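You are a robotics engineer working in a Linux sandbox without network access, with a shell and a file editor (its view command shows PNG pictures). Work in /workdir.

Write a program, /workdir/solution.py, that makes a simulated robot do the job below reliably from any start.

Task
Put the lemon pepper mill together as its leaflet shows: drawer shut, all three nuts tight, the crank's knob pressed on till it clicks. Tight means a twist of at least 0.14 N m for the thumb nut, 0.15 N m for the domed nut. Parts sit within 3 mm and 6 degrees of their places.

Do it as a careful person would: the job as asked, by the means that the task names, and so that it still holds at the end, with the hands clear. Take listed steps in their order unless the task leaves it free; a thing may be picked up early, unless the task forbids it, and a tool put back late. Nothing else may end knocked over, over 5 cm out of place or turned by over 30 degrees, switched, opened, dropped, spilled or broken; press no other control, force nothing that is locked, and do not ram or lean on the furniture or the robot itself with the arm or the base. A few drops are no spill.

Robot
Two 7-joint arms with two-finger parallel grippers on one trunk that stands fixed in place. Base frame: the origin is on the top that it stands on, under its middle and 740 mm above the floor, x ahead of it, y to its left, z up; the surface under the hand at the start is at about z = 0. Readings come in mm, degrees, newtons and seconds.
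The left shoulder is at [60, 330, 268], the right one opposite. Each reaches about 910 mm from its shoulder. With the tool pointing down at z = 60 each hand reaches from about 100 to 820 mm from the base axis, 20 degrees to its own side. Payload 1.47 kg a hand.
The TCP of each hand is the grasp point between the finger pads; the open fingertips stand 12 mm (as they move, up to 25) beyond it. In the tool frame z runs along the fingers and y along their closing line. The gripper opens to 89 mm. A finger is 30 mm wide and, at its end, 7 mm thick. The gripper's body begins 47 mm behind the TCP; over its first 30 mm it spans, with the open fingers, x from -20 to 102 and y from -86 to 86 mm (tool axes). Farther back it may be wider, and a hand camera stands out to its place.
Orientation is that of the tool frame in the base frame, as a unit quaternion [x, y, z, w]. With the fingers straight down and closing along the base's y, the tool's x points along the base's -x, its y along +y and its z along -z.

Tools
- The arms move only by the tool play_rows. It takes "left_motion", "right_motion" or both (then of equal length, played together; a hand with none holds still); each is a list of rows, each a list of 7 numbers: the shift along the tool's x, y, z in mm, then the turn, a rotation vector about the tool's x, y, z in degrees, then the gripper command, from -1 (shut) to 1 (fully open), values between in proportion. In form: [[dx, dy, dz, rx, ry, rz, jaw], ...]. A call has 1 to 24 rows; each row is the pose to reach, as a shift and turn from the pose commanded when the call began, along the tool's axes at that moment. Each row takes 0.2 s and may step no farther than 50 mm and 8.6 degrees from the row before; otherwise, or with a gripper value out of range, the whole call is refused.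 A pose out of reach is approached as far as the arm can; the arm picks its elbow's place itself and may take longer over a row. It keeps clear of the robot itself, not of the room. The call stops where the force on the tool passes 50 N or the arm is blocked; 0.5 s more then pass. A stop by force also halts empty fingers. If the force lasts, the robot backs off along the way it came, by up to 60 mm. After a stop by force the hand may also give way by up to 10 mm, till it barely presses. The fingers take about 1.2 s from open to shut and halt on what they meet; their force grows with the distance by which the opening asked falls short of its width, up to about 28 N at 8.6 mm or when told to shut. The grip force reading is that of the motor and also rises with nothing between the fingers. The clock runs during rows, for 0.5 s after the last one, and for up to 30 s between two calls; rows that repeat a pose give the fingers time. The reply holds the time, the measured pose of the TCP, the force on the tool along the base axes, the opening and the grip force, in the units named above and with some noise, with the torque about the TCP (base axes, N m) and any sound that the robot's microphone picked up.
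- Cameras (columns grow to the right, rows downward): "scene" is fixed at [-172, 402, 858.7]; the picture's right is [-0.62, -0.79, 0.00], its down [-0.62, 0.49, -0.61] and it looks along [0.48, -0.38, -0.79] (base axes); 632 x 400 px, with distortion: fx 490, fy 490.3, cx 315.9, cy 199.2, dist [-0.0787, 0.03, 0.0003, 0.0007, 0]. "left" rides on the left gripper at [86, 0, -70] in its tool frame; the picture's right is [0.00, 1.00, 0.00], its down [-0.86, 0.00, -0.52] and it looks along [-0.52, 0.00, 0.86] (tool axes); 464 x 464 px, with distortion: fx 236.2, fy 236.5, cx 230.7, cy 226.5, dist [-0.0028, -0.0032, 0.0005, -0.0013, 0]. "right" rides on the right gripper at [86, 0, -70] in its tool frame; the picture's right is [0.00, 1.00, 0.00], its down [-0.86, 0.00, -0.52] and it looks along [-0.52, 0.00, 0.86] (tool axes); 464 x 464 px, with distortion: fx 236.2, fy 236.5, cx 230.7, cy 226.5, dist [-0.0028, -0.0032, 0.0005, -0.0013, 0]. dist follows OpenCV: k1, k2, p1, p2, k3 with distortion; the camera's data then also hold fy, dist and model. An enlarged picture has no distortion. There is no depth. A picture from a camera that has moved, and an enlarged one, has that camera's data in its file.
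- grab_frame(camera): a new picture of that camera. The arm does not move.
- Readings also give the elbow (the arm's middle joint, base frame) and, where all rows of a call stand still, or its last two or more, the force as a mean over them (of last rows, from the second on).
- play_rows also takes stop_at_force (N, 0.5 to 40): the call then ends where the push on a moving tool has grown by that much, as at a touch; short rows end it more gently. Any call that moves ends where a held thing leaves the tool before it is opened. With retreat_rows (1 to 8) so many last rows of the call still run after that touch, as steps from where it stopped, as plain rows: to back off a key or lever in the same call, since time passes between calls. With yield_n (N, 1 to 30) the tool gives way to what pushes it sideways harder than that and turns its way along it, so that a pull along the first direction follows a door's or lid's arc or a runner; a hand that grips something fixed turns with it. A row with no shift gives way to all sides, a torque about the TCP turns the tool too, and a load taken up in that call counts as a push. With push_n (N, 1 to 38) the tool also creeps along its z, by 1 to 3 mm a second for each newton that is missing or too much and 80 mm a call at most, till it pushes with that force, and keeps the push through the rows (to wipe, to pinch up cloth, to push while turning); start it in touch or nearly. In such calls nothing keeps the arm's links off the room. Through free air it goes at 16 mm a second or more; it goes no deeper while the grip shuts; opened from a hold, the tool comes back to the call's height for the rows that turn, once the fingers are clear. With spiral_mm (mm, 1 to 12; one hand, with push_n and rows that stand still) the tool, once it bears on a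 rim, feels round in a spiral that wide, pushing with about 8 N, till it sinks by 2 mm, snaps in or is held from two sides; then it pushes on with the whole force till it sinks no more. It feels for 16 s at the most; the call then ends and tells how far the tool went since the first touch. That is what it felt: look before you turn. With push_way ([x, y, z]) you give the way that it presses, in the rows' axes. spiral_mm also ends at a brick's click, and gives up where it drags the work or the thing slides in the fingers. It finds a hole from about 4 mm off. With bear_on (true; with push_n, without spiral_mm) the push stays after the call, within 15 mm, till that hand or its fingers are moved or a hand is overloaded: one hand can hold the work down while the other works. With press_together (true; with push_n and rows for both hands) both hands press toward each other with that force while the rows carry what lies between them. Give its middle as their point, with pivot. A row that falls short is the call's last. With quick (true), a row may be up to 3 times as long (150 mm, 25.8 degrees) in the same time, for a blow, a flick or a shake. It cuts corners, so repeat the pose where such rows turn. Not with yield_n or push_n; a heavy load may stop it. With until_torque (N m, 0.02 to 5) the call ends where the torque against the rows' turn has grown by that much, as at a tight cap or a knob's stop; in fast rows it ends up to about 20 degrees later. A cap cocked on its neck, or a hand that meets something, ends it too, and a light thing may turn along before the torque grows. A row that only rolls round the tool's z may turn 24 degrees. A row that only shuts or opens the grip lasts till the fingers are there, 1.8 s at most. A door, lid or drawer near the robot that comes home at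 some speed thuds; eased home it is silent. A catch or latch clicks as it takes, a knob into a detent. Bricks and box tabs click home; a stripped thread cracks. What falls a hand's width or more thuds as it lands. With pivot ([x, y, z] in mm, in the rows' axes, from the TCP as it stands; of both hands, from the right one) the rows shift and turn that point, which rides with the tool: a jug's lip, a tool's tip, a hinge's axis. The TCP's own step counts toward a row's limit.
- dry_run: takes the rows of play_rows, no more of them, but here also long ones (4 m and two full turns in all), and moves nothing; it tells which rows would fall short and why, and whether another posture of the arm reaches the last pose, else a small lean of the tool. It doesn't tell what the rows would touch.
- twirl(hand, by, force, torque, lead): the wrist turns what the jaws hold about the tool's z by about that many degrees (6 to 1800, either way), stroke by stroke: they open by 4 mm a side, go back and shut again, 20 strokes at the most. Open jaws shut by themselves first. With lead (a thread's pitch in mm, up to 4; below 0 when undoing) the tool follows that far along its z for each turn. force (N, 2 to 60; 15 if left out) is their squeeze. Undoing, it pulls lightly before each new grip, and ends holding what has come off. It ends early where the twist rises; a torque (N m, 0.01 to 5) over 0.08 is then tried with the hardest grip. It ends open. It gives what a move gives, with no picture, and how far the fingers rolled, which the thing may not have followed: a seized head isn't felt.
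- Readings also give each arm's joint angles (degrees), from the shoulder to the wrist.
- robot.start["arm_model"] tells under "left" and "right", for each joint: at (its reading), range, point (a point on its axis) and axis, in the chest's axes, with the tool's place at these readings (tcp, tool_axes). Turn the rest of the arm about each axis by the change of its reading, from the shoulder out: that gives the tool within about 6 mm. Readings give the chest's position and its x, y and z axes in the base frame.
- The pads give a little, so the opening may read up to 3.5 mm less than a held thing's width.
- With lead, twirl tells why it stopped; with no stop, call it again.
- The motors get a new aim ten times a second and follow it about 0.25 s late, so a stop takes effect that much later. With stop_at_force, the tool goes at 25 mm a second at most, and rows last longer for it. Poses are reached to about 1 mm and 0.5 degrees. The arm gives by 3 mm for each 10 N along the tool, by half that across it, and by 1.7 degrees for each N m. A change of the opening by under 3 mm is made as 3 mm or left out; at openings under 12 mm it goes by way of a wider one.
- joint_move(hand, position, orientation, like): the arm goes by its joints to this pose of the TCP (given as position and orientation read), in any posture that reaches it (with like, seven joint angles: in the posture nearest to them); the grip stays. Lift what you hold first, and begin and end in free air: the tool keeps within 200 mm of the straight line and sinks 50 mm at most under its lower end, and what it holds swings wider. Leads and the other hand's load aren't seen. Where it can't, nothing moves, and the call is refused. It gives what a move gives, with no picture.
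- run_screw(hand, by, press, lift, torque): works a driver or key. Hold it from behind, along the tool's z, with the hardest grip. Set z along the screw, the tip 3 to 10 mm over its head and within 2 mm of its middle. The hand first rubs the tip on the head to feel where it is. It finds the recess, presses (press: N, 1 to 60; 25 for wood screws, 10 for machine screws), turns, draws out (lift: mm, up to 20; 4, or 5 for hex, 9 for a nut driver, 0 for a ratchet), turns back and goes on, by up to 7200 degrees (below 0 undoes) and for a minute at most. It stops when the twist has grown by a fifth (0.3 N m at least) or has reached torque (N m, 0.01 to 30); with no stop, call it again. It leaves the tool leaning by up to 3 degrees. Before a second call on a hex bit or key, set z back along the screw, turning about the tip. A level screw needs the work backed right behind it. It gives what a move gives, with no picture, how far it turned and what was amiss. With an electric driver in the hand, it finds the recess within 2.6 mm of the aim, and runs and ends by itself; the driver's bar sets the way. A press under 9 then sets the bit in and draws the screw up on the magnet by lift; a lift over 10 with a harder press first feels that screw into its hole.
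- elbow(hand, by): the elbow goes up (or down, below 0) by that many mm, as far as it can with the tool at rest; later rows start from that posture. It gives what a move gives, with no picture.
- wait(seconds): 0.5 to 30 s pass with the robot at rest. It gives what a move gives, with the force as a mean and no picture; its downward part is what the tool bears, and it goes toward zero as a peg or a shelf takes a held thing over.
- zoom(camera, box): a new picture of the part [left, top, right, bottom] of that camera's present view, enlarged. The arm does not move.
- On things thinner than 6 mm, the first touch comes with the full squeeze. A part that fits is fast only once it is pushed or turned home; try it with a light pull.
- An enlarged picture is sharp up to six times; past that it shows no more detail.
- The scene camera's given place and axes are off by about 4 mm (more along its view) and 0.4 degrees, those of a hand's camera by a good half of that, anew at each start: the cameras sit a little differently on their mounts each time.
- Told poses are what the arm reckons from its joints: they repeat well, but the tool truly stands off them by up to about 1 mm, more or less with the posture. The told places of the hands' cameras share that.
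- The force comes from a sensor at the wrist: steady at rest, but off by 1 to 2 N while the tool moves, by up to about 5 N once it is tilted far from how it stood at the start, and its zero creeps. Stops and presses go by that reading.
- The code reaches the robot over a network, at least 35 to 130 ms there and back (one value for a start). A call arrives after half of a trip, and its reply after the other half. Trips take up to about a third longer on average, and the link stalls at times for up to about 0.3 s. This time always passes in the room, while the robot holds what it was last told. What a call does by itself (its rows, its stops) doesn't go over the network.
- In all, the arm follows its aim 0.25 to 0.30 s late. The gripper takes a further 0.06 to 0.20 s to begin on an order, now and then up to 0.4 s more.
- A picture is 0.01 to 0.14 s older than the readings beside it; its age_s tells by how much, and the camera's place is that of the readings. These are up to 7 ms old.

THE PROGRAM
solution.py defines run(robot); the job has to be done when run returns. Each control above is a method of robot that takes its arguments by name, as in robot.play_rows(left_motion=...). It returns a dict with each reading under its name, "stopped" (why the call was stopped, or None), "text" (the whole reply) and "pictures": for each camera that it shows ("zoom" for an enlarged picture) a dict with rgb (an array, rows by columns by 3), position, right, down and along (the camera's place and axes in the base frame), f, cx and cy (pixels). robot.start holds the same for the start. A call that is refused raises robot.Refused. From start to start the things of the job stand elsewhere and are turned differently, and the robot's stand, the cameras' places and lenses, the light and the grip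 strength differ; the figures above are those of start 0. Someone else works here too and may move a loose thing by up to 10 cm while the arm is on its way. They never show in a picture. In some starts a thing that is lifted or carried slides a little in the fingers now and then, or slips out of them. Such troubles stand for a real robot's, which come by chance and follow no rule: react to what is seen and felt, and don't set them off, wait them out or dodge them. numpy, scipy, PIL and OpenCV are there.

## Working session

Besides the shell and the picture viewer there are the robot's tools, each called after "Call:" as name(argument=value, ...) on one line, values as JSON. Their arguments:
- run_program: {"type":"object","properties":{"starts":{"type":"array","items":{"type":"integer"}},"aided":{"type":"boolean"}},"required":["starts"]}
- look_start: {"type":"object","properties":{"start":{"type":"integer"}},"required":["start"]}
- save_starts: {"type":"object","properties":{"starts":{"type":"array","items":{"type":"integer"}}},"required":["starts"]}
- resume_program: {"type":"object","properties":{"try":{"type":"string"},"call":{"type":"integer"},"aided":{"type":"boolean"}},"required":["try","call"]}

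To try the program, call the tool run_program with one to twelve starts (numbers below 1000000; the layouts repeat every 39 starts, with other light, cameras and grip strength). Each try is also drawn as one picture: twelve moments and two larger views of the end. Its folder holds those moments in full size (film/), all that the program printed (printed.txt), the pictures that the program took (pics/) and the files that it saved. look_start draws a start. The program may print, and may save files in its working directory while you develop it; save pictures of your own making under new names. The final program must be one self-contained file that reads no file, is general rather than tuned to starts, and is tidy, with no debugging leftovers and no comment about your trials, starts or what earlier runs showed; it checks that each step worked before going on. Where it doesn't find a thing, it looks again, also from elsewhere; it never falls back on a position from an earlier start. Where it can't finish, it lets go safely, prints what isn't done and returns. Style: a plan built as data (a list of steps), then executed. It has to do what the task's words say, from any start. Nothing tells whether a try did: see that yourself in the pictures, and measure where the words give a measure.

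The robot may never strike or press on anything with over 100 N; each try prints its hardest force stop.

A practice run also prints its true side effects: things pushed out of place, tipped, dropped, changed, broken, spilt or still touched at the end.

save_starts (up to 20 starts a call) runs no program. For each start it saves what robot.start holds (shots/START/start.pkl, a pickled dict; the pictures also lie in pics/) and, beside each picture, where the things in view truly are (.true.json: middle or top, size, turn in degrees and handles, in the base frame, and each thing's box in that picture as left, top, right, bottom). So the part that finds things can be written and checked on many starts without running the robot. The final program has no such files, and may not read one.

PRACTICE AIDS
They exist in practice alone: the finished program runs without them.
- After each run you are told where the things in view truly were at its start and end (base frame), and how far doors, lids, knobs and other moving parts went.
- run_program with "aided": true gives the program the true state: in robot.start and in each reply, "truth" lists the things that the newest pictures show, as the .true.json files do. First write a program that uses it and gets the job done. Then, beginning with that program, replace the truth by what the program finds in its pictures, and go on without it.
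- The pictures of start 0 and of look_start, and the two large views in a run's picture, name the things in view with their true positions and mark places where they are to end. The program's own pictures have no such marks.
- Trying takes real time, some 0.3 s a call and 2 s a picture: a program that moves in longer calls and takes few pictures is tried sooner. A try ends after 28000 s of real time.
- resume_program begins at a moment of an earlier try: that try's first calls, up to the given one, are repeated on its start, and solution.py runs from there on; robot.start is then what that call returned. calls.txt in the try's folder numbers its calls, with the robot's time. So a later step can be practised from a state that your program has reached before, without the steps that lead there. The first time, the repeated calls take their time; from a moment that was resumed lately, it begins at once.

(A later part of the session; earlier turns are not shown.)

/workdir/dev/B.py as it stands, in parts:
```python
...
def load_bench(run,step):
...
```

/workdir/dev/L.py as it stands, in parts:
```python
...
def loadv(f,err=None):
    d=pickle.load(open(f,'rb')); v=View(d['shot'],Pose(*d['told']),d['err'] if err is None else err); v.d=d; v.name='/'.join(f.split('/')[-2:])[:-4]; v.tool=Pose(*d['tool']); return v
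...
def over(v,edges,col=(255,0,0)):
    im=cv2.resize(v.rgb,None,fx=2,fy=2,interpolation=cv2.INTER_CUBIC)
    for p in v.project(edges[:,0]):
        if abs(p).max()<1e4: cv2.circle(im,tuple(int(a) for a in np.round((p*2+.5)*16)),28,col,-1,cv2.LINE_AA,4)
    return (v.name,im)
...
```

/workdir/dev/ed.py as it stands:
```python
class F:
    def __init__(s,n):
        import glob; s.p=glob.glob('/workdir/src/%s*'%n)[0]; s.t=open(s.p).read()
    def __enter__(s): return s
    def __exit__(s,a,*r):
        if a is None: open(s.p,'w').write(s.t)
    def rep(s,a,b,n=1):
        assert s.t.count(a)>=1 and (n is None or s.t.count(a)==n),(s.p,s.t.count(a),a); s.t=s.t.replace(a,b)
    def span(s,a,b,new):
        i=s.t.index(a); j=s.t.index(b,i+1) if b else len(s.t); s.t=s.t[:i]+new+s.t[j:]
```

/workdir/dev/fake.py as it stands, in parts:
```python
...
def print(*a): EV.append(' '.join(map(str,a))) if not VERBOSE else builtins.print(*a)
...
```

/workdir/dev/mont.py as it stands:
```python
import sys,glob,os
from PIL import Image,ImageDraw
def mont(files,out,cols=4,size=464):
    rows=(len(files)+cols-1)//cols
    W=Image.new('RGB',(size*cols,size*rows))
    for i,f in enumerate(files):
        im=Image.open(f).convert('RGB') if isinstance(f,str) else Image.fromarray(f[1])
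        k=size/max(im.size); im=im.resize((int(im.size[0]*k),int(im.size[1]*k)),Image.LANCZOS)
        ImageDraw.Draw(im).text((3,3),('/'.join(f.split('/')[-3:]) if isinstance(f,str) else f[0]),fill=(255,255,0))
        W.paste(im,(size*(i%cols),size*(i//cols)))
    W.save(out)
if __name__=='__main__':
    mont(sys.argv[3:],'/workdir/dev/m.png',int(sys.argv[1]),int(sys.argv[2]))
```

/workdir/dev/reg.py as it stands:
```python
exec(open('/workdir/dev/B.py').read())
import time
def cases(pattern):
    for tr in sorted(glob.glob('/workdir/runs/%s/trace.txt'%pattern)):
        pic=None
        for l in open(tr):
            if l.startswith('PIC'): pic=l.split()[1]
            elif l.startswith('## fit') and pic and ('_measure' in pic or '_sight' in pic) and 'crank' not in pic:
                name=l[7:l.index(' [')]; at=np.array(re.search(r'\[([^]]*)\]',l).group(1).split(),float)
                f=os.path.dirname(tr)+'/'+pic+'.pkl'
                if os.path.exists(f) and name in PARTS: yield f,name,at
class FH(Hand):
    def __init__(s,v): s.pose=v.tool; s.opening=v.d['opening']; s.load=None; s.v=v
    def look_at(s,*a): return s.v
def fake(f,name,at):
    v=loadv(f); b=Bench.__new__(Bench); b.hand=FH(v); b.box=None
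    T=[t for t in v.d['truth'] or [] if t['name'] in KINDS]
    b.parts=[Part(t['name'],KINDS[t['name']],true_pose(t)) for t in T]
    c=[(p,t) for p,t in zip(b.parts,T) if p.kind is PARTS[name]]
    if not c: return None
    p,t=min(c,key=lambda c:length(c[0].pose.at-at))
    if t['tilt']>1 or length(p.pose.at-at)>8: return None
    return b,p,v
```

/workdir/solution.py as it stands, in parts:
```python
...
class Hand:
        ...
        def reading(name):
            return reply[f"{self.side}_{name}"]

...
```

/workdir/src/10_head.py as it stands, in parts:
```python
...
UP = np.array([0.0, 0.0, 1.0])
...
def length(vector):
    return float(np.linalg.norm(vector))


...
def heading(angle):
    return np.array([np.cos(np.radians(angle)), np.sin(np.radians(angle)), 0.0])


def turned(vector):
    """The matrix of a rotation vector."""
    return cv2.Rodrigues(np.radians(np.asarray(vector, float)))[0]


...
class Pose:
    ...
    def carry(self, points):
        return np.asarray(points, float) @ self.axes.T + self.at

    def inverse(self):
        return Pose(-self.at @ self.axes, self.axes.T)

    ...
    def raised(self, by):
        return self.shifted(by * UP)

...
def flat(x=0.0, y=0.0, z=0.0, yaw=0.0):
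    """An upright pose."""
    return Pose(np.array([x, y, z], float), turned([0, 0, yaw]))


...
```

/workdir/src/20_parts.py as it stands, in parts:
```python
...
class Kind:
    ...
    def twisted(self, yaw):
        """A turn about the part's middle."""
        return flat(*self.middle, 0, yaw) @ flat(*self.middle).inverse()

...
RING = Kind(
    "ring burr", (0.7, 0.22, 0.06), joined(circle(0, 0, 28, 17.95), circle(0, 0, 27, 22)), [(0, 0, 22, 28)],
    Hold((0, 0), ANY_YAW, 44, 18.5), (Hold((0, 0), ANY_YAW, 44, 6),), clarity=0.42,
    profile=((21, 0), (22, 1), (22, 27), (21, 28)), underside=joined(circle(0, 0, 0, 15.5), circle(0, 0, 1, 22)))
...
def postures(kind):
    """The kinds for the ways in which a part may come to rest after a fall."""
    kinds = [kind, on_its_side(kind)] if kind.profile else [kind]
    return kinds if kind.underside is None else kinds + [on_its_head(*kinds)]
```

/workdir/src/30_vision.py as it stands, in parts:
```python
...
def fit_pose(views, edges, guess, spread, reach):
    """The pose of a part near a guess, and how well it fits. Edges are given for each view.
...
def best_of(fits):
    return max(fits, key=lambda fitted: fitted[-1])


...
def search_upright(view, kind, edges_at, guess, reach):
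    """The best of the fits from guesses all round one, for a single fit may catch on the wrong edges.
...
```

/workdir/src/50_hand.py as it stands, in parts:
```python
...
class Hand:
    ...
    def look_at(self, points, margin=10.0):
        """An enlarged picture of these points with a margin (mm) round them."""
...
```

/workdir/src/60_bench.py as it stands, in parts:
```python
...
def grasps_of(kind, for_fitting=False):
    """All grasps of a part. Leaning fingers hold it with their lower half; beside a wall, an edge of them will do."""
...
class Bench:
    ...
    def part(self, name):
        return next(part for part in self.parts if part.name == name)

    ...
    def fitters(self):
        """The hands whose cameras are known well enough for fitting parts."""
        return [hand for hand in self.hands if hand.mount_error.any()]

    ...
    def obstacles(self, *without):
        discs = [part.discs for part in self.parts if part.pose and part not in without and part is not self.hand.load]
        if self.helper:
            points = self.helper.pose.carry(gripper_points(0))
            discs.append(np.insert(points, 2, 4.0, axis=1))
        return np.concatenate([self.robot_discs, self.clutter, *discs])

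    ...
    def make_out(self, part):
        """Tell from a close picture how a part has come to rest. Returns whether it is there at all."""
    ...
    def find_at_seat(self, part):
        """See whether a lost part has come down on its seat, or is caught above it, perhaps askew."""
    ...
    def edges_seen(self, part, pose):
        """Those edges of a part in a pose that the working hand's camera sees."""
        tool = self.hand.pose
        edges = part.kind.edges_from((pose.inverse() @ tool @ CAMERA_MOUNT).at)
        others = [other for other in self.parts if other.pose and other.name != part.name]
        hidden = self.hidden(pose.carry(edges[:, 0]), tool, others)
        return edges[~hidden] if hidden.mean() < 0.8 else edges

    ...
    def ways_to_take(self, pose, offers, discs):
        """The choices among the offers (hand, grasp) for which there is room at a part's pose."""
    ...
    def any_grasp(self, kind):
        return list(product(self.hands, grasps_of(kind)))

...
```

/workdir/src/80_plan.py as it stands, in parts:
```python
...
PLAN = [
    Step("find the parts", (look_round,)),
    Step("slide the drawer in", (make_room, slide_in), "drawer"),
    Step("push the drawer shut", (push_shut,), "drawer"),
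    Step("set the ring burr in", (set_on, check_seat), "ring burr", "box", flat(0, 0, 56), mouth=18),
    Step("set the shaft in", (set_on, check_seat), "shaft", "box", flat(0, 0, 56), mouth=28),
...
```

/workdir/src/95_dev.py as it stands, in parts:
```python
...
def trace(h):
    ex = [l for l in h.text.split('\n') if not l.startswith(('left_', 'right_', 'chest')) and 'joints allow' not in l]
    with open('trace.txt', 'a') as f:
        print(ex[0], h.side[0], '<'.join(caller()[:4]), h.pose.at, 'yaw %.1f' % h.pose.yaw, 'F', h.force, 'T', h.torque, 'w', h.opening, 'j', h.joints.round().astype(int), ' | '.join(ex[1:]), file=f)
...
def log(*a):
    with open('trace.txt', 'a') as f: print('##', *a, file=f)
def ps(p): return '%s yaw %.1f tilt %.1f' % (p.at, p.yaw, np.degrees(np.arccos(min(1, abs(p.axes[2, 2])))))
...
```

```bash
cd /workdir; d=runs/054_start15; grep -A1 'at seat\|TROUBLE\|^## take' $d/trace.txt | grep '^##' | sed -E 's/ +/ /g' | cut -c1-170; grep -n 'at seat' $d/trace.txt; ls -l --time-style=full-iso $d/v00[12]* $d/*find_at_seat* $d/trace.txt | cut -c30-
```

```text
## take ring burr right (0, 0) lean -30 cost 10.3
## TROUBLE set the ring burr in the ring burr is not where it was
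## at seat ring burr [-0.98 -0.05 10.29]
## fit ring burr [347.11 101.64 66.29] yaw -83.6 tilt 14.5 q 0.47 n 72 moved [-0.15 0.97 10.29] 0.5 TRUE-est [ 1.89 -1.64 -12.29] dyaw 0.0 tilt 29
## TROUBLE set the ring burr in the ring burr is nowhere to be seen
## at seat ring burr [-0.02 -1.17 8.73]
## fit ring burr [346.09 100.57 64.73] yaw -83.7 tilt 15.8 q 0.44 n 72 moved [-1.16 -0.1 8.73] 0.4 TRUE-est [ 2.91 -0.57 -10.73] dyaw 0.0 tilt 29
## TROUBLE set the ring burr in the ring burr is nowhere to be seen
## at seat ring burr [1.26 1.16 9.35]
## fit ring burr [348.54 99.54 65.35] yaw -83.6 tilt 11.7 q 0.37 n 72 moved [ 1.29 -1.13 9.35] 0.6 TRUE-est [ 0.46 0.46 -11.35] dyaw 0.0 tilt 29
## TROUBLE set the ring burr in the ring burr is nowhere to be seen
## at seat ring burr [ 0.54 0.43 10.27]
## fit ring burr [347.74 100.18 66.27] yaw -83.2 tilt 15.5 q 0.65 n 72 moved [ 0.49 -0.49 10.27] 1.0 TRUE-est [ 1.26 -0.18 -12.27] dyaw 0.0 tilt 29
## take ring burr right (0, 0) lean 0 cost 13.0
## TROUBLE set the ring burr in the ring burr has slipped in the fingers
## take ring burr right (0, 0) lean 0 cost 7.3
## TROUBLE set the ring burr in the right hand was stopped: stopped in row 10 (right hand): the held thing left the tool; the commanded pose is now the measured one
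## take ring burr left (0, 0) lean 0 cost 7.3
## TROUBLE set the ring burr in the ring burr has slipped in the fingers
## take ring burr left (0, 0) lean 0 cost 7.3
## TROUBLE set the ring burr in the left hand was stopped: stopped in row 1 (left hand): the held thing left the tool; the commanded pose is now the measured one
147:## at seat ring burr [-0.98 -0.05 10.29]
309:## at seat ring burr [-0.02 -1.17  8.73]
437:## at seat ring burr [1.26 1.16 9.35]
582:## at seat ring burr [ 0.54  0.43 10.27]
60 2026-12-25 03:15:10.622620533 +0000 runs/054_start15/trace.txt
36 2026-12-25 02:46:48.601083223 +0000 runs/054_start15/v001_measure.pkl
61 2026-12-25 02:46:55.822382248 +0000 runs/054_start15/v002_measure.pkl
61 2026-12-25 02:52:20.034298862 +0000 runs/054_start15/v029_find_at_seat.pkl
61 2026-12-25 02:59:08.470257058 +0000 runs/054_start15/v060_find_at_seat.pkl
61 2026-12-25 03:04:36.497545481 +0000 runs/054_start15/v086_find_at_seat.pkl
61 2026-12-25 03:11:05.107710757 +0000 runs/054_start15/v115_find_at_seat.pkl
```

```bash
cd /workdir && d=runs/054_start15; sed -n '582,$p' $d/trace.txt | grep -v '^PIC\|^## find\|survey\|park\|swing\|overview\|made out\|make_out' | sed -E 's/ +/ /g; s/\[ /[/g; s/ T \[[^]]*\]//; s/ j \[[^]]*\]//' | grep -v 'travel<go_to_best\|travel<withdraw\|fit box' | cut -c1-170 | head -70; python3 dev/L.py 4 400 $d/*find_at_seat*.pkl
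```

```text
## at seat ring burr [0.54 0.43 10.27]
## fit ring burr [347.74 100.18 66.27] yaw -83.2 tilt 15.5 q 0.65 n 72 moved [0.49 -0.49 10.27] 1.0 TRUE-est [1.26 -0.18 -12.27] dyaw 0.0 tilt 29
## take ring burr right (0, 0) lean 0 cost 13.0
t: 1923.8 r open_to<take<take_as_offered<bring [361.3 88.4 129.6] yaw 140.7 F [0.7 -1.1 0.6] w 59.9 
t: 1924.8 r rest<measure<take<take_as_offered [361.3 88.4 129.6] yaw 140.7 F [0.7 -1.2 0.6] w 59.9 
## fit ring burr [346.04 101.45 66.85] yaw -83.2 tilt 15.5 q 0.61 n 72 moved [-1.7 1.27 0.58] 0.0 TRUE-est [2.96 -1.45 -12.85] dyaw 0.0 tilt 29
t: 1925.8 r follow<move<take<take_as_offered [359.5 90. 130.8] yaw 140.6 F [0.8 -1. 0.6] w 59.9 
t: 1927.6 r follow<feel<take<take_as_offered [354.1 93.8 108.5] yaw 140.6 F [0.8 -1. 0.6] w 59.9 
t: 1928.4 r follow<move<settle<take [354.2 93.4 107.3] yaw 140.7 F [0.7 -1. 0.7] w 59.9 
t: 1930.3 r open_to<take<take_as_offered<bring [354.5 93.6 107.5] yaw 140.6 F [0.9 -0.8 0.8] w 43.2 
t: 1931.3 r rest<measure<is_near<take [354.5 93.6 107.5] yaw 140.6 F [1. -0.6 0.9] w 43.2 
## fit ring burr [344.27 102.1 67.33] yaw -83.2 tilt 15.5 q 0.54 n 72 moved [-1.77 0.64 0.48] 0.0 TRUE-est [4.73 -3.1 -13.33] dyaw 0.0 tilt 29
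t: 1932.5 r follow<move<take<take_as_offered [357.3 90.4 122. ] yaw 140.6 F [1.3 -0.8 0.3] w 43.2 
t: 1936.4 r rest<measure<bring<set_on [316.7 114.3 171.6] yaw 155.9 F [0.8 -1. 0.1] w 43.2 
t: 1937.8 r follow<move<bring<set_on [349. 99.3 161.6] yaw 155.9 F [0.8 -1. 0.2] w 43.2 
t: 1938.9 r rest<measure_load<bring<set_on [348.9 99.6 161.4] yaw 155.8 F [0.8 -1.1 0. ] w 43.2 
## SLID [7.64 -0.85 1.28] [-0. -13.04 0. ]
## fit ring burr [345.45 101.62 119.43] yaw -68.4 tilt 13.1 q 0.65 n 72 moved [-1.43 1.83 0.09] 0.6 TRUE-est [3.55 -1.62 -6.43] dyaw 0.0 tilt 14
## TROUBLE set the ring burr in the ring burr has slipped in the fingers
t: 1940.1 r rest<free_hands<recover<carry_out [348.9 99.6 161.4] yaw 155.8 F [0.8 -1.1 0. ] w 43.2 
t: 1943.2 r follow<move<travel<put_down [317.1 -135.8 102.8] yaw 156.0 F [0.7 -0.8 0.2] w 43.2 
t: 1945.5 r follow<feel<put_down<<genexpr> [317.2 -135.8 58.6] yaw 155.9 F [0.7 -0.9 0.2] w 43.2 
t: 1947.1 r follow<feel<put_down<<genexpr> [317.3 -135.7 48.8] yaw 156.0 F [0.8 -0.8 0.1] w 43.2 
t: 1948.6 r follow<feel<put_down<<genexpr> [317.7 -135.7 46.4] yaw 156.0 F [0.5 -0.9 0.9] w 43.2 stopped in row 5 (right hand): the force on the tool changed by as much a
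t: 1949.6 r open_to<let_go<put_down<<genexpr> [317.7 -135.7 46.3] yaw 156.0 F [0.6 -0.8 0.7] w 55.6 
t: 1950.8 r follow<move<let_go<put_down [317.2 -135.7 72.3] yaw 156.0 F [0.7 -1. 0.9] w 55.6 
t: 1951.9 r rest<measure<is_near<put_down [317.3 -135.6 72.2] yaw 156.0 F [0.5 -1. 0.6] w 55.6 
## fit ring burr [316.29 -135.82 0. ] yaw -69.2 tilt 0.0 q 0.97 n 72 moved [1.29 -0.82 0. ] 0.0 TRUE-est [0.71 -0.18 0. ] dyaw 0.0 tilt 0
## take ring burr right (0, 0) lean 0 cost 7.3
t: 1955.5 r open_to<take<take_as_offered<bring [316.7 -136.3 65.3] yaw -144.4 F [0.6 -1. 0.8] w 59.7 
t: 1956.5 r rest<measure<take<take_as_offered [316.8 -136.3 65.3] yaw -144.4 F [0.7 -0.9 0.7] w 59.7 
## fit ring burr [316.55 -136.32 0. ] yaw -69.2 tilt 0.0 q 0.97 n 72 moved [0.26 -0.5 0. ] 0.0 TRUE-est [0.45 0.32 0. ] dyaw 0.0 tilt 0
t: 1957.5 r follow<move<take<take_as_offered [316.8 -136.3 65.3] yaw -144.4 F [0.6 -1. 0.7] w 59.7 
t: 1959.3 r follow<feel<take<take_as_offered [316. -136. 43.7] yaw -144.4 F [0.6 -0.8 0.8] w 59.7 
t: 1960.1 r follow<move<settle<take [316.4 -135.9 42.5] yaw -144.4 F [0.7 -0.9 0.7] w 59.7 
t: 1962.0 r open_to<take<take_as_offered<bring [316.2 -135.9 42.5] yaw -144.4 F [0.7 -1. 0.9] w 44.0 
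t: 1963.1 r rest<measure<is_near<take [316.2 -135.9 42.5] yaw -144.4 F [0.7 -0.9 1.1] w 44.0 
## fit ring burr [315.99 -136.05 0. ] yaw -69.2 tilt 0.0 q 0.82 n 72 moved [-0.56 0.28 0. ] 0.0 TRUE-est [1.01 1.05 0. ] dyaw 0.0 tilt 0
t: 1964.2 r follow<move<take<take_as_offered [316.4 -136.1 56.8] yaw -144.4 F [0.6 -1. 0. ] w 44.0 
## TROUBLE set the ring burr in the right hand was stopped: stopped in row 10 (right hand): the held thing left the tool; the commanded pose is now the measured one
t: 1967.9 r rest<free_hands<recover<carry_out [347.6 2. 150.9] yaw 150.3 F [0.5 -0.9 0.8] w 0.0 
t: 1969.1 r open_to<draw_back<free_hands<recover [347.6 2. 150.9] yaw 150.3 F [0.7 -1. 0.7] w 14.0 
t: 1971.1 r back_off<draw_back<free_hands<recover [347.3 1.6 186.5] yaw 150.3 F [0.7 -0.8 0.7] w 14.0 
t: 1976.1 r rest<measure<is_near<still_there [338.1 82. 213.9] yaw -120.2 F [0.7 -1. 0.7] w 14.0 
## fit ring burr [313.98 -115.28 0. ] yaw 0.0 tilt 0.0 q 0.83 n 72 moved [0. 0. 0.] 0.0 TRUE-est [1.02 0.28 0. ] dyaw 0.0 tilt 180
## take ring burr left (0, 0) lean 0 cost 7.3
t: 2068.2 l open_to<take<take_as_offered<bring [314.5 -115.7 65.5] yaw 119.7 F [-0.1 1.2 -0.7] w 59.7 
t: 2069.3 l rest<measure<take<take_as_offered [314.5 -115.7 65.5] yaw 119.7 F [0. 1.3 -0.7] w 59.7 
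## fit ring burr [314.73 -115.42 0. ] yaw 0.0 tilt 0.0 q 0.50 n 72 moved [0.76 -0.13 0. ] 0.0 TRUE-est [0.27 0.42 0. ] dyaw 0.0 tilt 180
t: 2070.2 l follow<move<take<take_as_offered [314.5 -115.7 65.5] yaw 119.7 F [0.2 1. -0.6] w 59.7 
t: 2072.0 l follow<feel<take<take_as_offered [315.1 -115.9 43.8] yaw 119.9 F [0. 1.1 -0.7] w 59.7 
t: 2072.8 l follow<move<settle<take [315. -116. 42.9] yaw 119.8 F [0. 1. -0.8] w 59.7 
t: 2073.9 l follow<move<settle<take [314.1 -116.1 41.9] yaw 119.8 F [-0.1 1. -0.5] w 59.7 
t: 2074.9 l follow<move<settle<take [314.1 -115.6 42.9] yaw 120.3 F [0. 1.1 -0.6] w 59.7 
t: 2075.9 l follow<move<settle<take [314.8 -115.2 41.8] yaw 120.3 F [0. 0.9 -0.5] w 59.7 
t: 2077.8 l open_to<take<take_as_offered<bring [314.9 -115.5 42.3] yaw 120.3 F [-0.3 1.3 -0.6] w 43.5 
t: 2078.9 l rest<measure<is_near<take [314.9 -115.5 42.3] yaw 120.3 F [-0.1 1. -0.4] w 43.5 
## fit ring burr [314.84 -115.53 0. ] yaw 0.0 tilt 0.0 q 0.34 n 72 moved [0.1 -0.12 0. ] 0.0 TRUE-est [0.16 0.53 0. ] dyaw 0.0 tilt 180
t: 2080.0 l follow<move<take<take_as_offered [314.4 -115.3 56.7] yaw 120.3 F [-0.2 1.4 -1.4] w 43.5 
t: 2085.1 l rest<measure<bring<set_on [321.8 121.5 171.3] yaw 141.2 F [0.1 0.9 -1. ] w 43.5 
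t: 2086.5 l follow<move<bring<set_on [347.9 99.6 161.2] yaw 141.2 F [0.3 1. -1.5] w 43.5 
t: 2087.6 l rest<measure_load<bring<set_on [347.7 99.6 161. ] yaw 141.2 F [0.2 1.3 -1.5] w 43.5 
## SLID [-5.53 0.02 3.72] [0. 1.51 -0. ]
## fit ring burr [344.2 102.24 114.98] yaw 20.9 tilt 1.8 q 0.50 n 72 moved [-3.65 2.74 -3.92] -0.0 TRUE-est [3.8 -2.24 3.02] dyaw 0.0 tilt 180
t: 2088.6 l follow<move<set_on<carry_out [352. 97.2 129.5] yaw 141.1 F [0.2 1. -1.4] w 43.5 
t: 2089.4 l follow<move<settle<set_on [351.3 97.2 122.1] yaw 141.1 F [-0.1 1.1 -1. ] w 43.5 
t: 2090.3 l follow<move<settle<set_on [352.1 97.3 122.6] yaw 141.1 F [-0.2 1. -1.2] w 43.5 
t: 2093.2 l follow<feel<set_on<carry_out [352. 97.2 116.9] yaw 141.1 F [0.1 1. -0.2] w 43.5 stopped in row 10 (left hand): the force on the tool changed by as much as was
## height 15.026602432110664 True
t: 2094.3 l rest<measure_load<set_on<carry_out [352. 97.2 116.9] yaw 141.1 F [0. 1.1 -0.2] w 43.5 
```

View /workdir/dev/m.png

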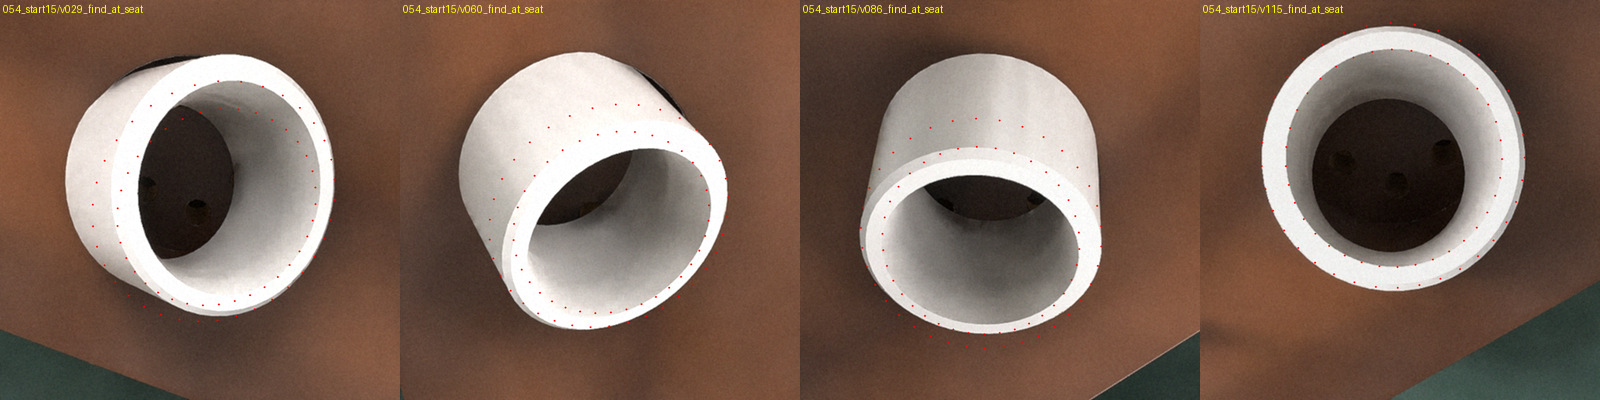

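```bash
cd /workdir && python3 - <<'E'
import sys; sys.path.insert(0,'dev')
from ed import F
with F('60') as f:
    f.span('''        guesses = [pose @ flat(yaw=yaw) for pose in part.way_in''','''        log('at seat\'''','''        turns = ([yaw * UP for yaw in range(0, int(kind.symmetry), 10)]
                 or [0 * UP] + [tilt * heading(way) for tilt in (10, 20, 30, 40) for way in range(0, 360, 600 // tilt)])
        guesses = [pose @ flat(z=10) @ Pose(0 * UP, turned(turn)) @ flat(z=-10) for pose, turn in product(part.way_in, turns)]
        view = self.hand.look_at([guess.carry(kind.edges) for guess in guesses], 3)
        spread = (2, 2, 4, 5, 5, 5 if kind.symmetry else 0)
        pose, quality = best_of(fit_pose([view], [self.edges_seen(part, guess)], guess, spread, 3.0) for guess in guesses)
''')
    f.span('''        for kind in postures(upright):
            edges_at''','''        part.kind, part.pose, quality = best_of(fits)''','''        for kind in postures(upright):
            edges_at, lying = partial(self.edges_seen, replace(part, kind=kind)), kind.righted is upright
            if not lying or best_of(fits)[2] < 0.72:
                for yaw in range(0, 360, 15 if lying else 180 if kind.symmetry == 360 else 360):
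                    guess = spot.pose @ kind.twisted(yaw)
                    fits += [(kind, *search_upright(view, kind, edges_at, guess, reach)) for reach in (5, 10)]
''')
E
sed -n '/def make_out/,/def track_down/p' src/60_bench.py; cat dev/B.py | head -30; d=runs/054_start15; grep -B3 'fit ring burr \[ *313.98' $d/trace.txt | cut -c1-150
```

```text
    def make_out(self, part):
        """Tell from a close picture how a part has come to rest. Returns whether it is there at all."""
        upright = part.kind.upright
        size = max(np.abs(kind.contour()[:, :2] - upright.middle).max() for kind in postures(upright))
        spot = Part(part.name, replace(upright, edges=circle(*upright.middle, 0.7 * upright.height, size)), part.pose)
        self.turn_to(spot, self.hands)
        self.look_from(viewpoints(spot, leans=(0, 25)), spot)
        view = self.hand.look_at(spot.pose.carry(joined(spot.kind.edges, circle(*upright.middle, 0, size))), 15)
        fits = []
        for kind in postures(upright):
            edges_at, lying = partial(self.edges_seen, replace(part, kind=kind)), kind.righted is upright
            if not lying or best_of(fits)[2] < 0.72:
                for yaw in range(0, 360, 15 if lying else 180 if kind.symmetry == 360 else 360):
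                    guess = spot.pose @ kind.twisted(yaw)
                    fits += [(kind, *search_upright(view, kind, edges_at, guess, reach)) for reach in (5, 10)]
        part.kind, part.pose, quality = best_of(fits)
        log('made out', part.name, postures(upright).index(part.kind), np.array([max([0] + [q for k, _, q in fits if k is kind]) for kind in postures(upright)]))  # DEV
        note_fit(view, part, self.edges_seen(part, part.pose), part.pose, quality)  # DEV
        part.handled = quality < min(0.58, upright.clarity + 0.1)
        return not part.handled

    def find_at_seat(self, part):
        """See whether a lost part has come down on its seat, or is caught above it, perhaps askew."""
        kind, seat = part.kind.upright, part.way_in[0]
        part.kind, part.pose = kind, seat
        self.turn_to(part, self.fitters())
        self.look_from(viewpoints(part), part)
        turns = ([yaw * UP for yaw in range(0, int(kind.symmetry), 10)]
                 or [0 * UP] + [tilt * heading(way) for tilt in (10, 20, 30, 40) for way in range(0, 360, 600 // tilt)])
        guesses = [pose @ flat(z=10) @ Pose(0 * UP, turned(turn)) @ flat(z=-10) for pose, turn in product(part.way_in, turns)]
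        view = self.hand.look_at([guess.carry(kind.edges) for guess in guesses], 3)
        spread = (2, 2, 4, 5, 5, 5 if kind.symmetry else 0)
        pose, quality = best_of(fit_pose([view], [self.edges_seen(part, guess)], guess, spread, 3.0) for guess in guesses)
        log('at seat', part.name, (seat.inverse() @ pose).at)  # DEV
        note_fit(view, part, self.edges_seen(part, pose), pose, quality)  # DEV
        part.handled = quality < 0.65
        part.fitted = not part.handled and not kind.symmetry and length(pose.at - seat.at) < 2.5
        part.pose = seat if part.fitted else pose
        return not part.handled

    def track_down(self, views, part):
exec(open('/workdir/dev/L.py').read().split("if __name__")[0])
class R:
    class Refused(Exception): pass
def load_bench(run,step):
    d=sorted(glob.glob('/workdir/runs/%s*'%run))[-1]; s=int(d.split('start')[-1])
    r=R(); r.start=pickle.load(open('/workdir/shots/%d/start.pkl'%(s%39),'rb')); r.start.setdefault('stopped',None); r.start.setdefault('text','')
    st=pickle.load(open(d+'/state%02d.pkl'%step,'rb'))
    r.start['arm_model']={s:h[3] for s,h in zip(SURVEY,st['hands'])}
    bench=Bench(r,[Part(n,k) for n,k in PARTS.items()])
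    for part,(p,f) in zip(bench.parts,st['parts']): part.pose,part.fitted=up(p),f
    for h,v in zip(bench.hands,st['hands']): h.mount_error,h.table_tone,h.jaw=v[:3]
    bench.hand=bench.hands[st['hand']]
    for k,v in st['rest'].items(): setattr(bench,k,v)
    return bench
def draw(bench,extra=None,name=''):
    im=np.full((840,1600,3),60,np.uint8); im[cv2.resize(bench.on_table.astype(np.uint8),(1600,840))>0]=(60,110,90)
    P=lambda x,y:(int(y+600),int(x+60))
    for x,y,r,t in bench.clutter: cv2.circle(im,P(x,y),int(r),(200,120,40) if t==95 else (int(t*.9),)*3,-1)
    for x,y,r,t in bench.robot_discs: cv2.circle(im,P(x,y),int(r),(255,255,255),2)
    for p in bench.parts:
        for x,y,r,t in p.discs: cv2.circle(im,P(x,y),int(r),(255,255,0),2)
    if extra is not None:
        for x,y,z in extra: cv2.circle(im,P(x,y),2,(255,0,255),-1)
    return (name,im[::-1,::-1][:,250:].copy())
t: 2064.9 l rest<make_out<track_down<take_stock [270.4 -48.8  84.3] yaw 119.7 F [ 0.1  1.2 -0.7] T [-0.19 -0.01 -0.01] w 88.3 j [ 20   9  41 135  -9  
PIC v138_make_out
## made out ring burr 0 [0.83 0.   0.  ]
## fit ring burr [ 313.98 -115.28    0.  ] yaw 0.0 tilt 0.0 q 0.83 n 72 moved [0. 0. 0.] 0.0 TRUE-est [1.02 0.28 0.  ] dyaw 0.0 tilt 180
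```

```bash
cd /workdir && cat > dev/t41.py <<'E'
exec(open('/workdir/dev/reg.py').read())
ims=[]
def note_fit(view,part,edges,pose,q): print(view.name,ps(pose),'q %.2f'%q); ims.append(over(view,pose.carry(edges)))
VERBOSE=True
def bench_for(f):
    v=loadv(f); b=load_bench('053_start15',3); b.hand=FH(v); b.turn_to=lambda *a:0; b.look_from=lambda *a:0
    return b,v
for f in sorted(glob.glob('runs/054_start15/*find_at_seat*')):
    b,v=bench_for(f); p=b.part('ring burr'); t0=time.time()
    p.way_in=tuple((b.box.pose@flat(0,0,56)).raised(z) for z in np.linspace(0,18,4))
    print(b.find_at_seat(p),p.fitted,time.time()-t0)
b,v=bench_for('runs/054_start15/v138_make_out.pkl'); p=b.part('ring burr'); p.pose=flat(315,-113); b.make_out(p)
ims.append(over(v,flat(313.98,-115.28).carry(RING.edges)))
mont(ims,'dev/m.png',3,450)
E
python3 dev/t41.py
```

```text
## at seat ring burr [-2.64 -4.36 12.87]
054_start15/v029_find_at_seat [342.65 102.85  68.87] yaw -77.8 tilt 29.8 q 1.00
True False 2.5848617553710938
## at seat ring burr [-2.52 -4.34 12.57]
054_start15/v060_find_at_seat [342.68 102.74  68.57] yaw -77.9 tilt 29.5 q 1.00
True False 2.503797769546509
## at seat ring burr [-2.81 -3.94 12.88]
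054_start15/v086_find_at_seat [343.05 103.07  68.88] yaw -77.8 tilt 29.4 q 0.96
True False 2.457948923110962
## at seat ring burr [-2.49 -4.36 12.58]
054_start15/v115_find_at_seat [342.67 102.71  68.58] yaw -81.3 tilt 29.1 q 0.97
True False 2.456632375717163
## made out ring burr 2 [0.83 0.   1.  ]
054_start15/v138_make_out [ 313.98 -115.28    0.  ] yaw 0.0 tilt 0.0 q 1.00
```

View /workdir/dev/m.png

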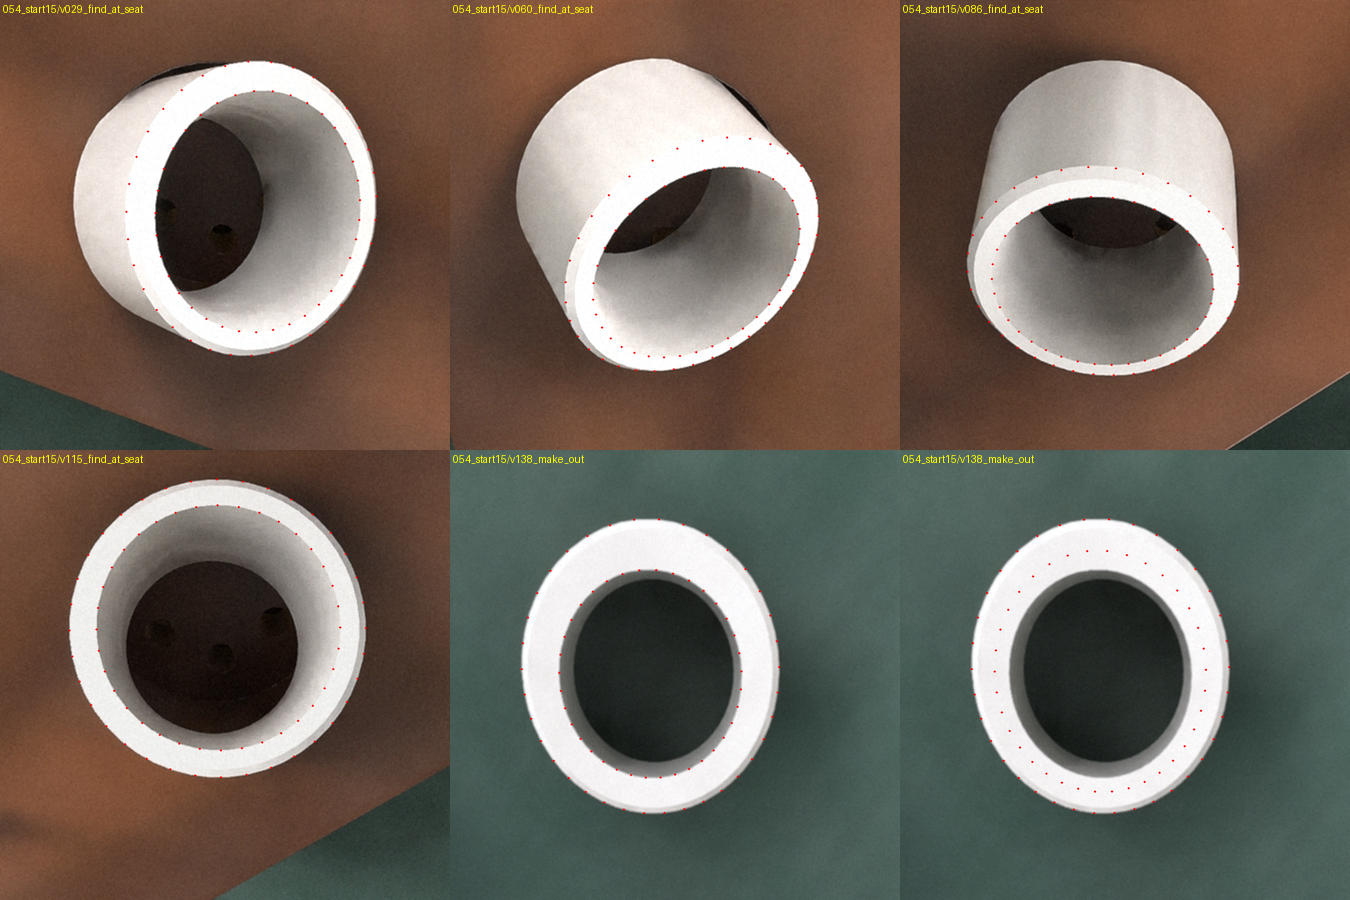

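```bash
cd /workdir && cat > dev/t42.py <<'E'
exec(open('/workdir/dev/reg.py').read())
R_=[]
def note_fit(view,part,edges,pose,q): R_.append(q)
for run in ('053_start19','053_start28','053_start33'):
    tr=open('runs/%s/trace.txt'%run).read().split('## STEP ')
    for n,step in enumerate(PLAN):
        if step.actions[0] is not set_on: continue
        out=[]
        # the last picture before the step that looks at the mill (seat empty), and the last of the step (seat filled)
        pics=re.findall(r'PIC (\w+)\n## fit (?:box|shaft|crank|collar|hopper|ring burr) ',''.join(tr[:n+1]))[-2:]+re.findall(r'PIC (\w+)',tr[n+1])[-1:]
        for pic in pics:
            v=loadv('runs/%s/%s.pkl'%(run,pic)); b=load_bench(run,n); b.hand=FH(v); b.turn_to=lambda *a:0; b.look_from=lambda *a:0
            p=b.part(step.part); p.way_in=tuple((b.part(step.base).pose@step.seat).raised(z) for z in np.linspace(0,step.mouth,2+int(step.mouth/7)))
            t0=time.time(); b.find_at_seat(p); rel=p.way_in[0].inverse()@p.pose
            out.append('%.2f %s z%.0f t%.0f'%(R_[-1],'F' if p.fitted else '-',rel.at[2],np.degrees(np.arccos(min(1,rel.axes[2,2])))))
        print(run,step.part,out,'%.0fs'%(time.time()-t0),flush=True)
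b=load_bench('053_start15',3); p=b.part('ring burr')
for way in range(0,360,45):
    pose=Pose(np.array([345,101,68.7]),turned(29*heading(way))); print(way,len(b.ways_to_take(pose,list(product(b.fitters(),grasps_of(RING,True))),b.obstacles(p))),len(b.ways_to_take(pose,b.any_grasp(RING),b.obstacles(p))))
E
timeout 280 python3 dev/t42.py
```

```text
053_start19 ring burr ['0.83 - z-6 t1', '0.67 - z-8 t3', '0.89 F z0 t0'] 2s
053_start19 shaft ['0.53 - z-2 t3', '0.02 - z-0 t1', '0.98 - z4 t2'] 1s
053_start19 hopper ['0.31 - z75 t1', '0.23 - z3 t3', '0.81 - z-0 t1'] 4s
053_start19 first thumb nut ['0.40 - z-0 t21', '1.00 - z-2 t67', '1.00 F z0 t0'] 1s
053_start19 second thumb nut ['0.25 - z1 t44', '1.00 - z-7 t56', '0.98 F z0 t0'] 1s
053_start19 collar ['0.68 - z1 t45', '0.76 - z1 t35', '0.96 F z0 t0'] 4s
053_start19 crank ['0.51 - z3 t9', '0.57 - z-9 t44', '0.90 - z1 t4'] 2s
053_start19 domed nut ['0.30 - z2 t21', '0.74 - z-11 t24', '0.91 F z0 t0'] 2s
053_start19 knob ['0.00 - z0 t0', '0.51 - z10 t37', '0.98 F z0 t0'] 2s
053_start28 ring burr ['0.69 - z-5 t1', '0.74 - z-9 t3', '1.00 F z0 t0'] 2s
053_start28 shaft ['0.00 - z-0 t0', '0.00 - z-0 t0', '0.98 - z3 t2'] 1s
053_start28 hopper ['0.31 - z73 t4', '0.16 - z11 t9', '0.89 - z-0 t0'] 4s
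053_start28 first thumb nut ['0.20 - z5 t39', '0.26 - z1 t42', '1.00 F z0 t0'] 1s
053_start28 second thumb nut ['1.00 - z1 t68', '1.00 - z-5 t56', '0.91 F z0 t0'] 1s
053_start28 collar ['0.70 - z0 t43', '0.74 - z-0 t44', '0.85 F z0 t0'] 4s
053_start28 crank ['0.35 - z2 t6', '0.57 - z-5 t34', '0.76 - z1 t7'] 2s
053_start28 domed nut ['0.31 - z5 t24', '0.43 - z-5 t6', '0.93 F z0 t0'] 2s
053_start28 knob ['0.33 - z2 t37', '0.28 - z-2 t25', '1.00 F z0 t0'] 2s
053_start33 ring burr ['0.68 - z-6 t2', '0.68 - z-8 t3', '0.82 F z0 t0'] 2s
053_start33 shaft ['0.30 - z14 t11', '0.00 - z-0 t0', '0.95 - z4 t2'] 1s
053_start33 hopper ['0.25 - z74 t5', '0.21 - z31 t42', '0.89 - z-0 t0'] 4s
053_start33 first thumb nut ['0.20 - z9 t2', '0.27 - z0 t42', '1.00 F z0 t0'] 1s
053_start33 second thumb nut ['1.00 - z0 t69', '0.54 - z3 t16', '1.00 F z0 t0'] 1s
053_start33 collar ['0.68 - z-2 t33', '0.61 - z7 t48', '0.84 - z11 t40'] 4s
053_start33 crank ['0.41 - z15 t7', '0.52 - z6 t10', '0.80 - z0 t6'] 2s
053_start33 domed nut ['0.35 - z-1 t46', '0.43 - z16 t27', '0.85 F z0 t0'] 2s
053_start33 knob ['0.36 - z3 t39', '0.35 - z3 t16', '1.00 F z0 t0'] 3s
0 4 76
45 3 62
90 4 67
135 3 63
180 4 70
225 3 58
270 4 77
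315 3 65
```

```bash
cd /workdir && python3 - <<'E'
import sys; sys.path.insert(0,'dev')
from ed import F
with F('60') as f:
    f.rep('''        kind, seat = part.kind.upright, part.way_in[0]
        part.kind, part.pose = kind, seat
''','''        def possible(pose):
            *aside, z = seat.inverse().carry(pose.at)
            lean = length(np.cross(pose.axes[:, 2], seat.axes[:, 2]))
            return z > -1.5 and length(aside) < 8 and lean < min(0.65, 0.15 + 0.04 * z)

        kind, seat = part.kind.upright, part.way_in[0]
        part.kind, part.pose = kind, seat
''')
    f.rep('''        pose, quality = best_of(fit_pose([view], [self.edges_seen(part, guess)], guess, spread, 3.0) for guess in guesses)
''','''        fits = [fit_pose([view], [self.edges_seen(part, guess)], guess, spread, 3.0) for guess in guesses]
        pose, quality = best_of((pose, quality * possible(pose)) for pose, quality in fits)
''')
    f.rep('part.handled = quality < 0.65','part.handled = quality < 0.72')
E
timeout 280 python3 dev/t42.py | head -27; sed -n 1,60p dev/fake.py | cut -c1-220 | tail -25
```

```text
053_start19 ring burr ['0.56 - z17 t29', '0.53 - z0 t9', '0.89 F z0 t0'] 2s
053_start19 shaft ['0.49 - z3 t6', '0.02 - z-0 t1', '0.98 - z4 t2'] 1s
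053_start19 hopper ['0.31 - z75 t1', '0.23 - z3 t3', '0.81 - z-0 t1'] 4s
053_start19 first thumb nut ['0.21 - z6 t22', '0.22 - z1 t8', '1.00 F z0 t0'] 1s
053_start19 second thumb nut ['0.14 - z2 t12', '0.20 - z1 t10', '0.98 F z0 t0'] 1s
053_start19 collar ['0.53 - z17 t32', '0.59 - z23 t37', '0.96 F z0 t0'] 4s
053_start19 crank ['0.51 - z3 t9', '0.33 - z7 t12', '0.90 - z1 t4'] 2s
053_start19 domed nut ['0.19 - z5 t18', '0.66 - z7 t2', '0.91 F z0 t0'] 2s
053_start19 knob ['0.00 - z0 t0', '0.50 - z12 t36', '0.98 F z0 t0'] 3s
053_start28 ring burr ['0.47 - z7 t16', '0.54 - z-0 t8', '1.00 F z0 t0'] 2s
053_start28 shaft ['0.00 - z-0 t0', '0.00 - z-0 t0', '0.98 - z3 t2'] 1s
053_start28 hopper ['0.31 - z73 t4', '0.16 - z11 t9', '0.89 - z-0 t0'] 4s
053_start28 first thumb nut ['0.16 - z1 t11', '0.15 - z1 t12', '1.00 F z0 t0'] 1s
053_start28 second thumb nut ['0.18 - z4 t1', '0.21 - z1 t9', '0.91 F z0 t0'] 1s
053_start28 collar ['0.50 - z20 t35', '0.43 - z22 t39', '0.85 F z0 t0'] 4s
053_start28 crank ['0.35 - z2 t6', '0.37 - z-0 t3', '0.76 - z1 t7'] 2s
053_start28 domed nut ['0.17 - z1 t10', '0.29 - z16 t29', '0.93 F z0 t0'] 2s
053_start28 knob ['0.27 - z18 t30', '0.20 - z12 t38', '1.00 F z0 t0'] 3s
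053_start33 ring burr ['0.51 - z10 t20', '0.50 - z-0 t8', '0.82 F z0 t0'] 3s
053_start33 shaft ['0.30 - z14 t11', '0.00 - z-0 t0', '0.95 - z4 t2'] 1s
053_start33 hopper ['0.25 - z74 t5', '0.19 - z4 t7', '0.89 - z-0 t0'] 4s
053_start33 first thumb nut ['0.20 - z9 t2', '0.17 - z-1 t4', '1.00 F z0 t0'] 1s
053_start33 second thumb nut ['0.20 - z2 t13', '0.54 - z4 t9', '1.00 F z0 t0'] 1s
053_start33 collar ['0.50 - z23 t27', '0.48 - z22 t38', '0.81 F z0 t0'] 4s
053_start33 crank ['0.41 - z15 t7', '0.52 - z6 t10', '0.80 - z0 t6'] 2s
053_start33 domed nut ['0.28 - z6 t21', '0.43 - z16 t27', '0.85 F z0 t0'] 2s
053_start33 knob ['0.30 - z-0 t1', '0.33 - z14 t24', '1.00 F z0 t0'] 3s
Hand.rest=lambda h,s=0:None
Hand.can_follow=lambda h,poses:not any(blocked(h,a.toward(b,t)) for a,b in zip([h.aim]+poses,poses) for t in np.linspace(0,1,2+int(length(b.at-a.at)/20))[1:])
def noise(b,part):
    if part is not b.hand.load: b.update(part,(part.pose@flat(*rng.normal(0,.35,2)))) if not part.fitted else None
    return 0
Bench.measure=lambda b,part,reach=5:noise(b,part)
Bench.make_out=lambda b,p:look(b,p)
def look(b,part):
    upright=part.kind.upright; size=max(np.abs(k.contour()[:,:2]-upright.middle).max() for k in postures(upright))
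    spot=Part(part.name,replace(upright,edges=circle(*upright.middle,.7*upright.height,size)),part.pose); b.turn_to(spot,b.hands); b.look_from(viewpoints(spot,leans=(0,25)),spot); return True
def free_spot(b,part,at,r,floor=0):
    for _ in range(300):
        p=flat(*at[:2]+rng.uniform(-r,r,2),0,rng.uniform(0,360)); P=p.carry(part.kind.footprint())
        if gap(P,b.obstacles(part))>(3 if DROP else 15) and b.stands_on_table(P) and 0<p.at[0]<560: return p
def measure_load(b,has_slid=False):
    h=b.hand; part=h.load
    if DROP and rng.random()<.25:
        start=FROM[0]; k=postures(part.kind); part.kind=k[rng.integers(len(k))]
        part.pose=free_spot(b,part,start+(h.pose.at-start)*rng.random(),60) or free_spot(b,part,start,200)
        EV.append('drop %s %d %s'%(part.name,k.index(part.kind),part.pose.at[:2].round())); h.opening=0
        raise Trouble('fell')
Bench.measure_load=measure_load
FROM=[None]; _take=Bench.take
def take(b,part,offers):
    FROM[0]=part.pose.at; ok=_take(b,part,offers); STAT['takes']+=ok; return okException ignored on flushing sys.stdout:
BrokenPipeError: [Errno 32] Broken pipe
```

```bash
cd /workdir && cat > dev/final.sh <<'E'
#!/bin/bash
cd /workdir; cat src/[1-8]0_*.py | grep -v '# DEV' > solution.py; python3 -c "import ast;ast.parse(open('solution.py').read())"
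E
chmod +x dev/final.sh; dev/final.sh; wc solution.py; awk 'length>130' solution.py | wc -l; awk 'length>130 {print FILENAME": "FNR": "length}' solution.py; python3 - <<'E'
import ast,builtins,re,collections
src=open('/workdir/solution.py').read(); t=ast.parse(src)
loads=collections.Counter(n.id for n in ast.walk(t) if isinstance(n,ast.Name) and isinstance(n.ctx,ast.Load))
attrs=collections.Counter(n.attr for n in ast.walk(t) if isinstance(n,ast.Attribute) and isinstance(n.ctx,ast.Load))
defs=set()
for n in ast.walk(t):
    if isinstance(n,(ast.FunctionDef,ast.ClassDef)): defs.add(n.name)
    elif isinstance(n,ast.Name) and not isinstance(n.ctx,ast.Load): defs.add(n.id)
    elif isinstance(n,ast.arg): defs.add(n.arg)
    elif isinstance(n,ast.alias): defs.add(n.asname or n.name)
    elif isinstance(n,ast.ExceptHandler) and n.name: defs.add(n.name)
print('undefined',[n for n in loads if n not in defs and not hasattr(builtins,n)])
print('unused',[n for n in defs if not loads[n] and not attrs[n]])
print('attrs set only',{n.attr for n in ast.walk(t) if isinstance(n,ast.Attribute) and not attrs[n.attr]})
for f in ast.walk(t):
    if isinstance(f,ast.FunctionDef):
        L={n.id for n in ast.walk(f) if isinstance(n,ast.Name) and isinstance(n.ctx,ast.Load)}
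        u={n.id for n in ast.walk(f) if isinstance(n,ast.Name) and isinstance(n.ctx,ast.Store)}-L-{'_'}
        if u: print(f.name,u)
E
grep -n 'print\|open(' solution.py; (timeout 200 python3 dev/fake.py 0,16,17,18 0 1 2>&1 | tail -8 | cut -c1-200)
```

```text
  2084  12521 102967 solution.py
0
undefined []
unused ['_', '__init__', '__matmul__']
attrs set only {'joints'}
259:    def footprint(self, gap=0.0):
748:        return np.concatenate([points, self.held.carry(self.load.kind.footprint())]) if self.load else points
1478:            self.kept_free = np.concatenate([self.kept_free, part.pose.carry(part.kind.footprint(20))])
1555:    points = [hands[::3], hands[hands[:, 2] < 25], BOX.footprint(), at_drawer.carry(DRAWER.footprint())]
1571:              if gap(site.carry(BOX.footprint(20)) if part.kind is DRAWER else space, part.discs) < 9]
2073:            print(f"Trying to {step.what}: {trouble}.")
2082:            print("Not done: " + "; ".join(left.what for left in PLAN[number:]) + ".")
0 ok 12 5 4s 
16 ok 12 3 3s 
17 ok 11 5 4s 
18 ok 13 4 4s 
```

```bash
cd /workdir && python3 - <<'E'
import sys; sys.path.insert(0,'dev')
from ed import F
with F('50') as f:
    f.rep('''        self.opening, self.joints = reading("gripper_width"), np.array(reading("joint angles"), float)
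        self.stopped, self.text = reply["stopped"], reply["text"]
''','''        self.opening, self.stopped, self.text = reading("gripper_width"), reply["stopped"], reply["text"]
        self.joints = np.array(reading("joint angles"), float)  # DEV
''')
E
dev/final.sh; grep -c 'DEV' solution.py; grep -n '\.joints' solution.py; md5sum solution.py; cp solution.py old/final_0327.py; cp -r src old/src_0327
```

```text
0
8b77023fca9c50cdd0f847c12e8c1782  solution.py
```

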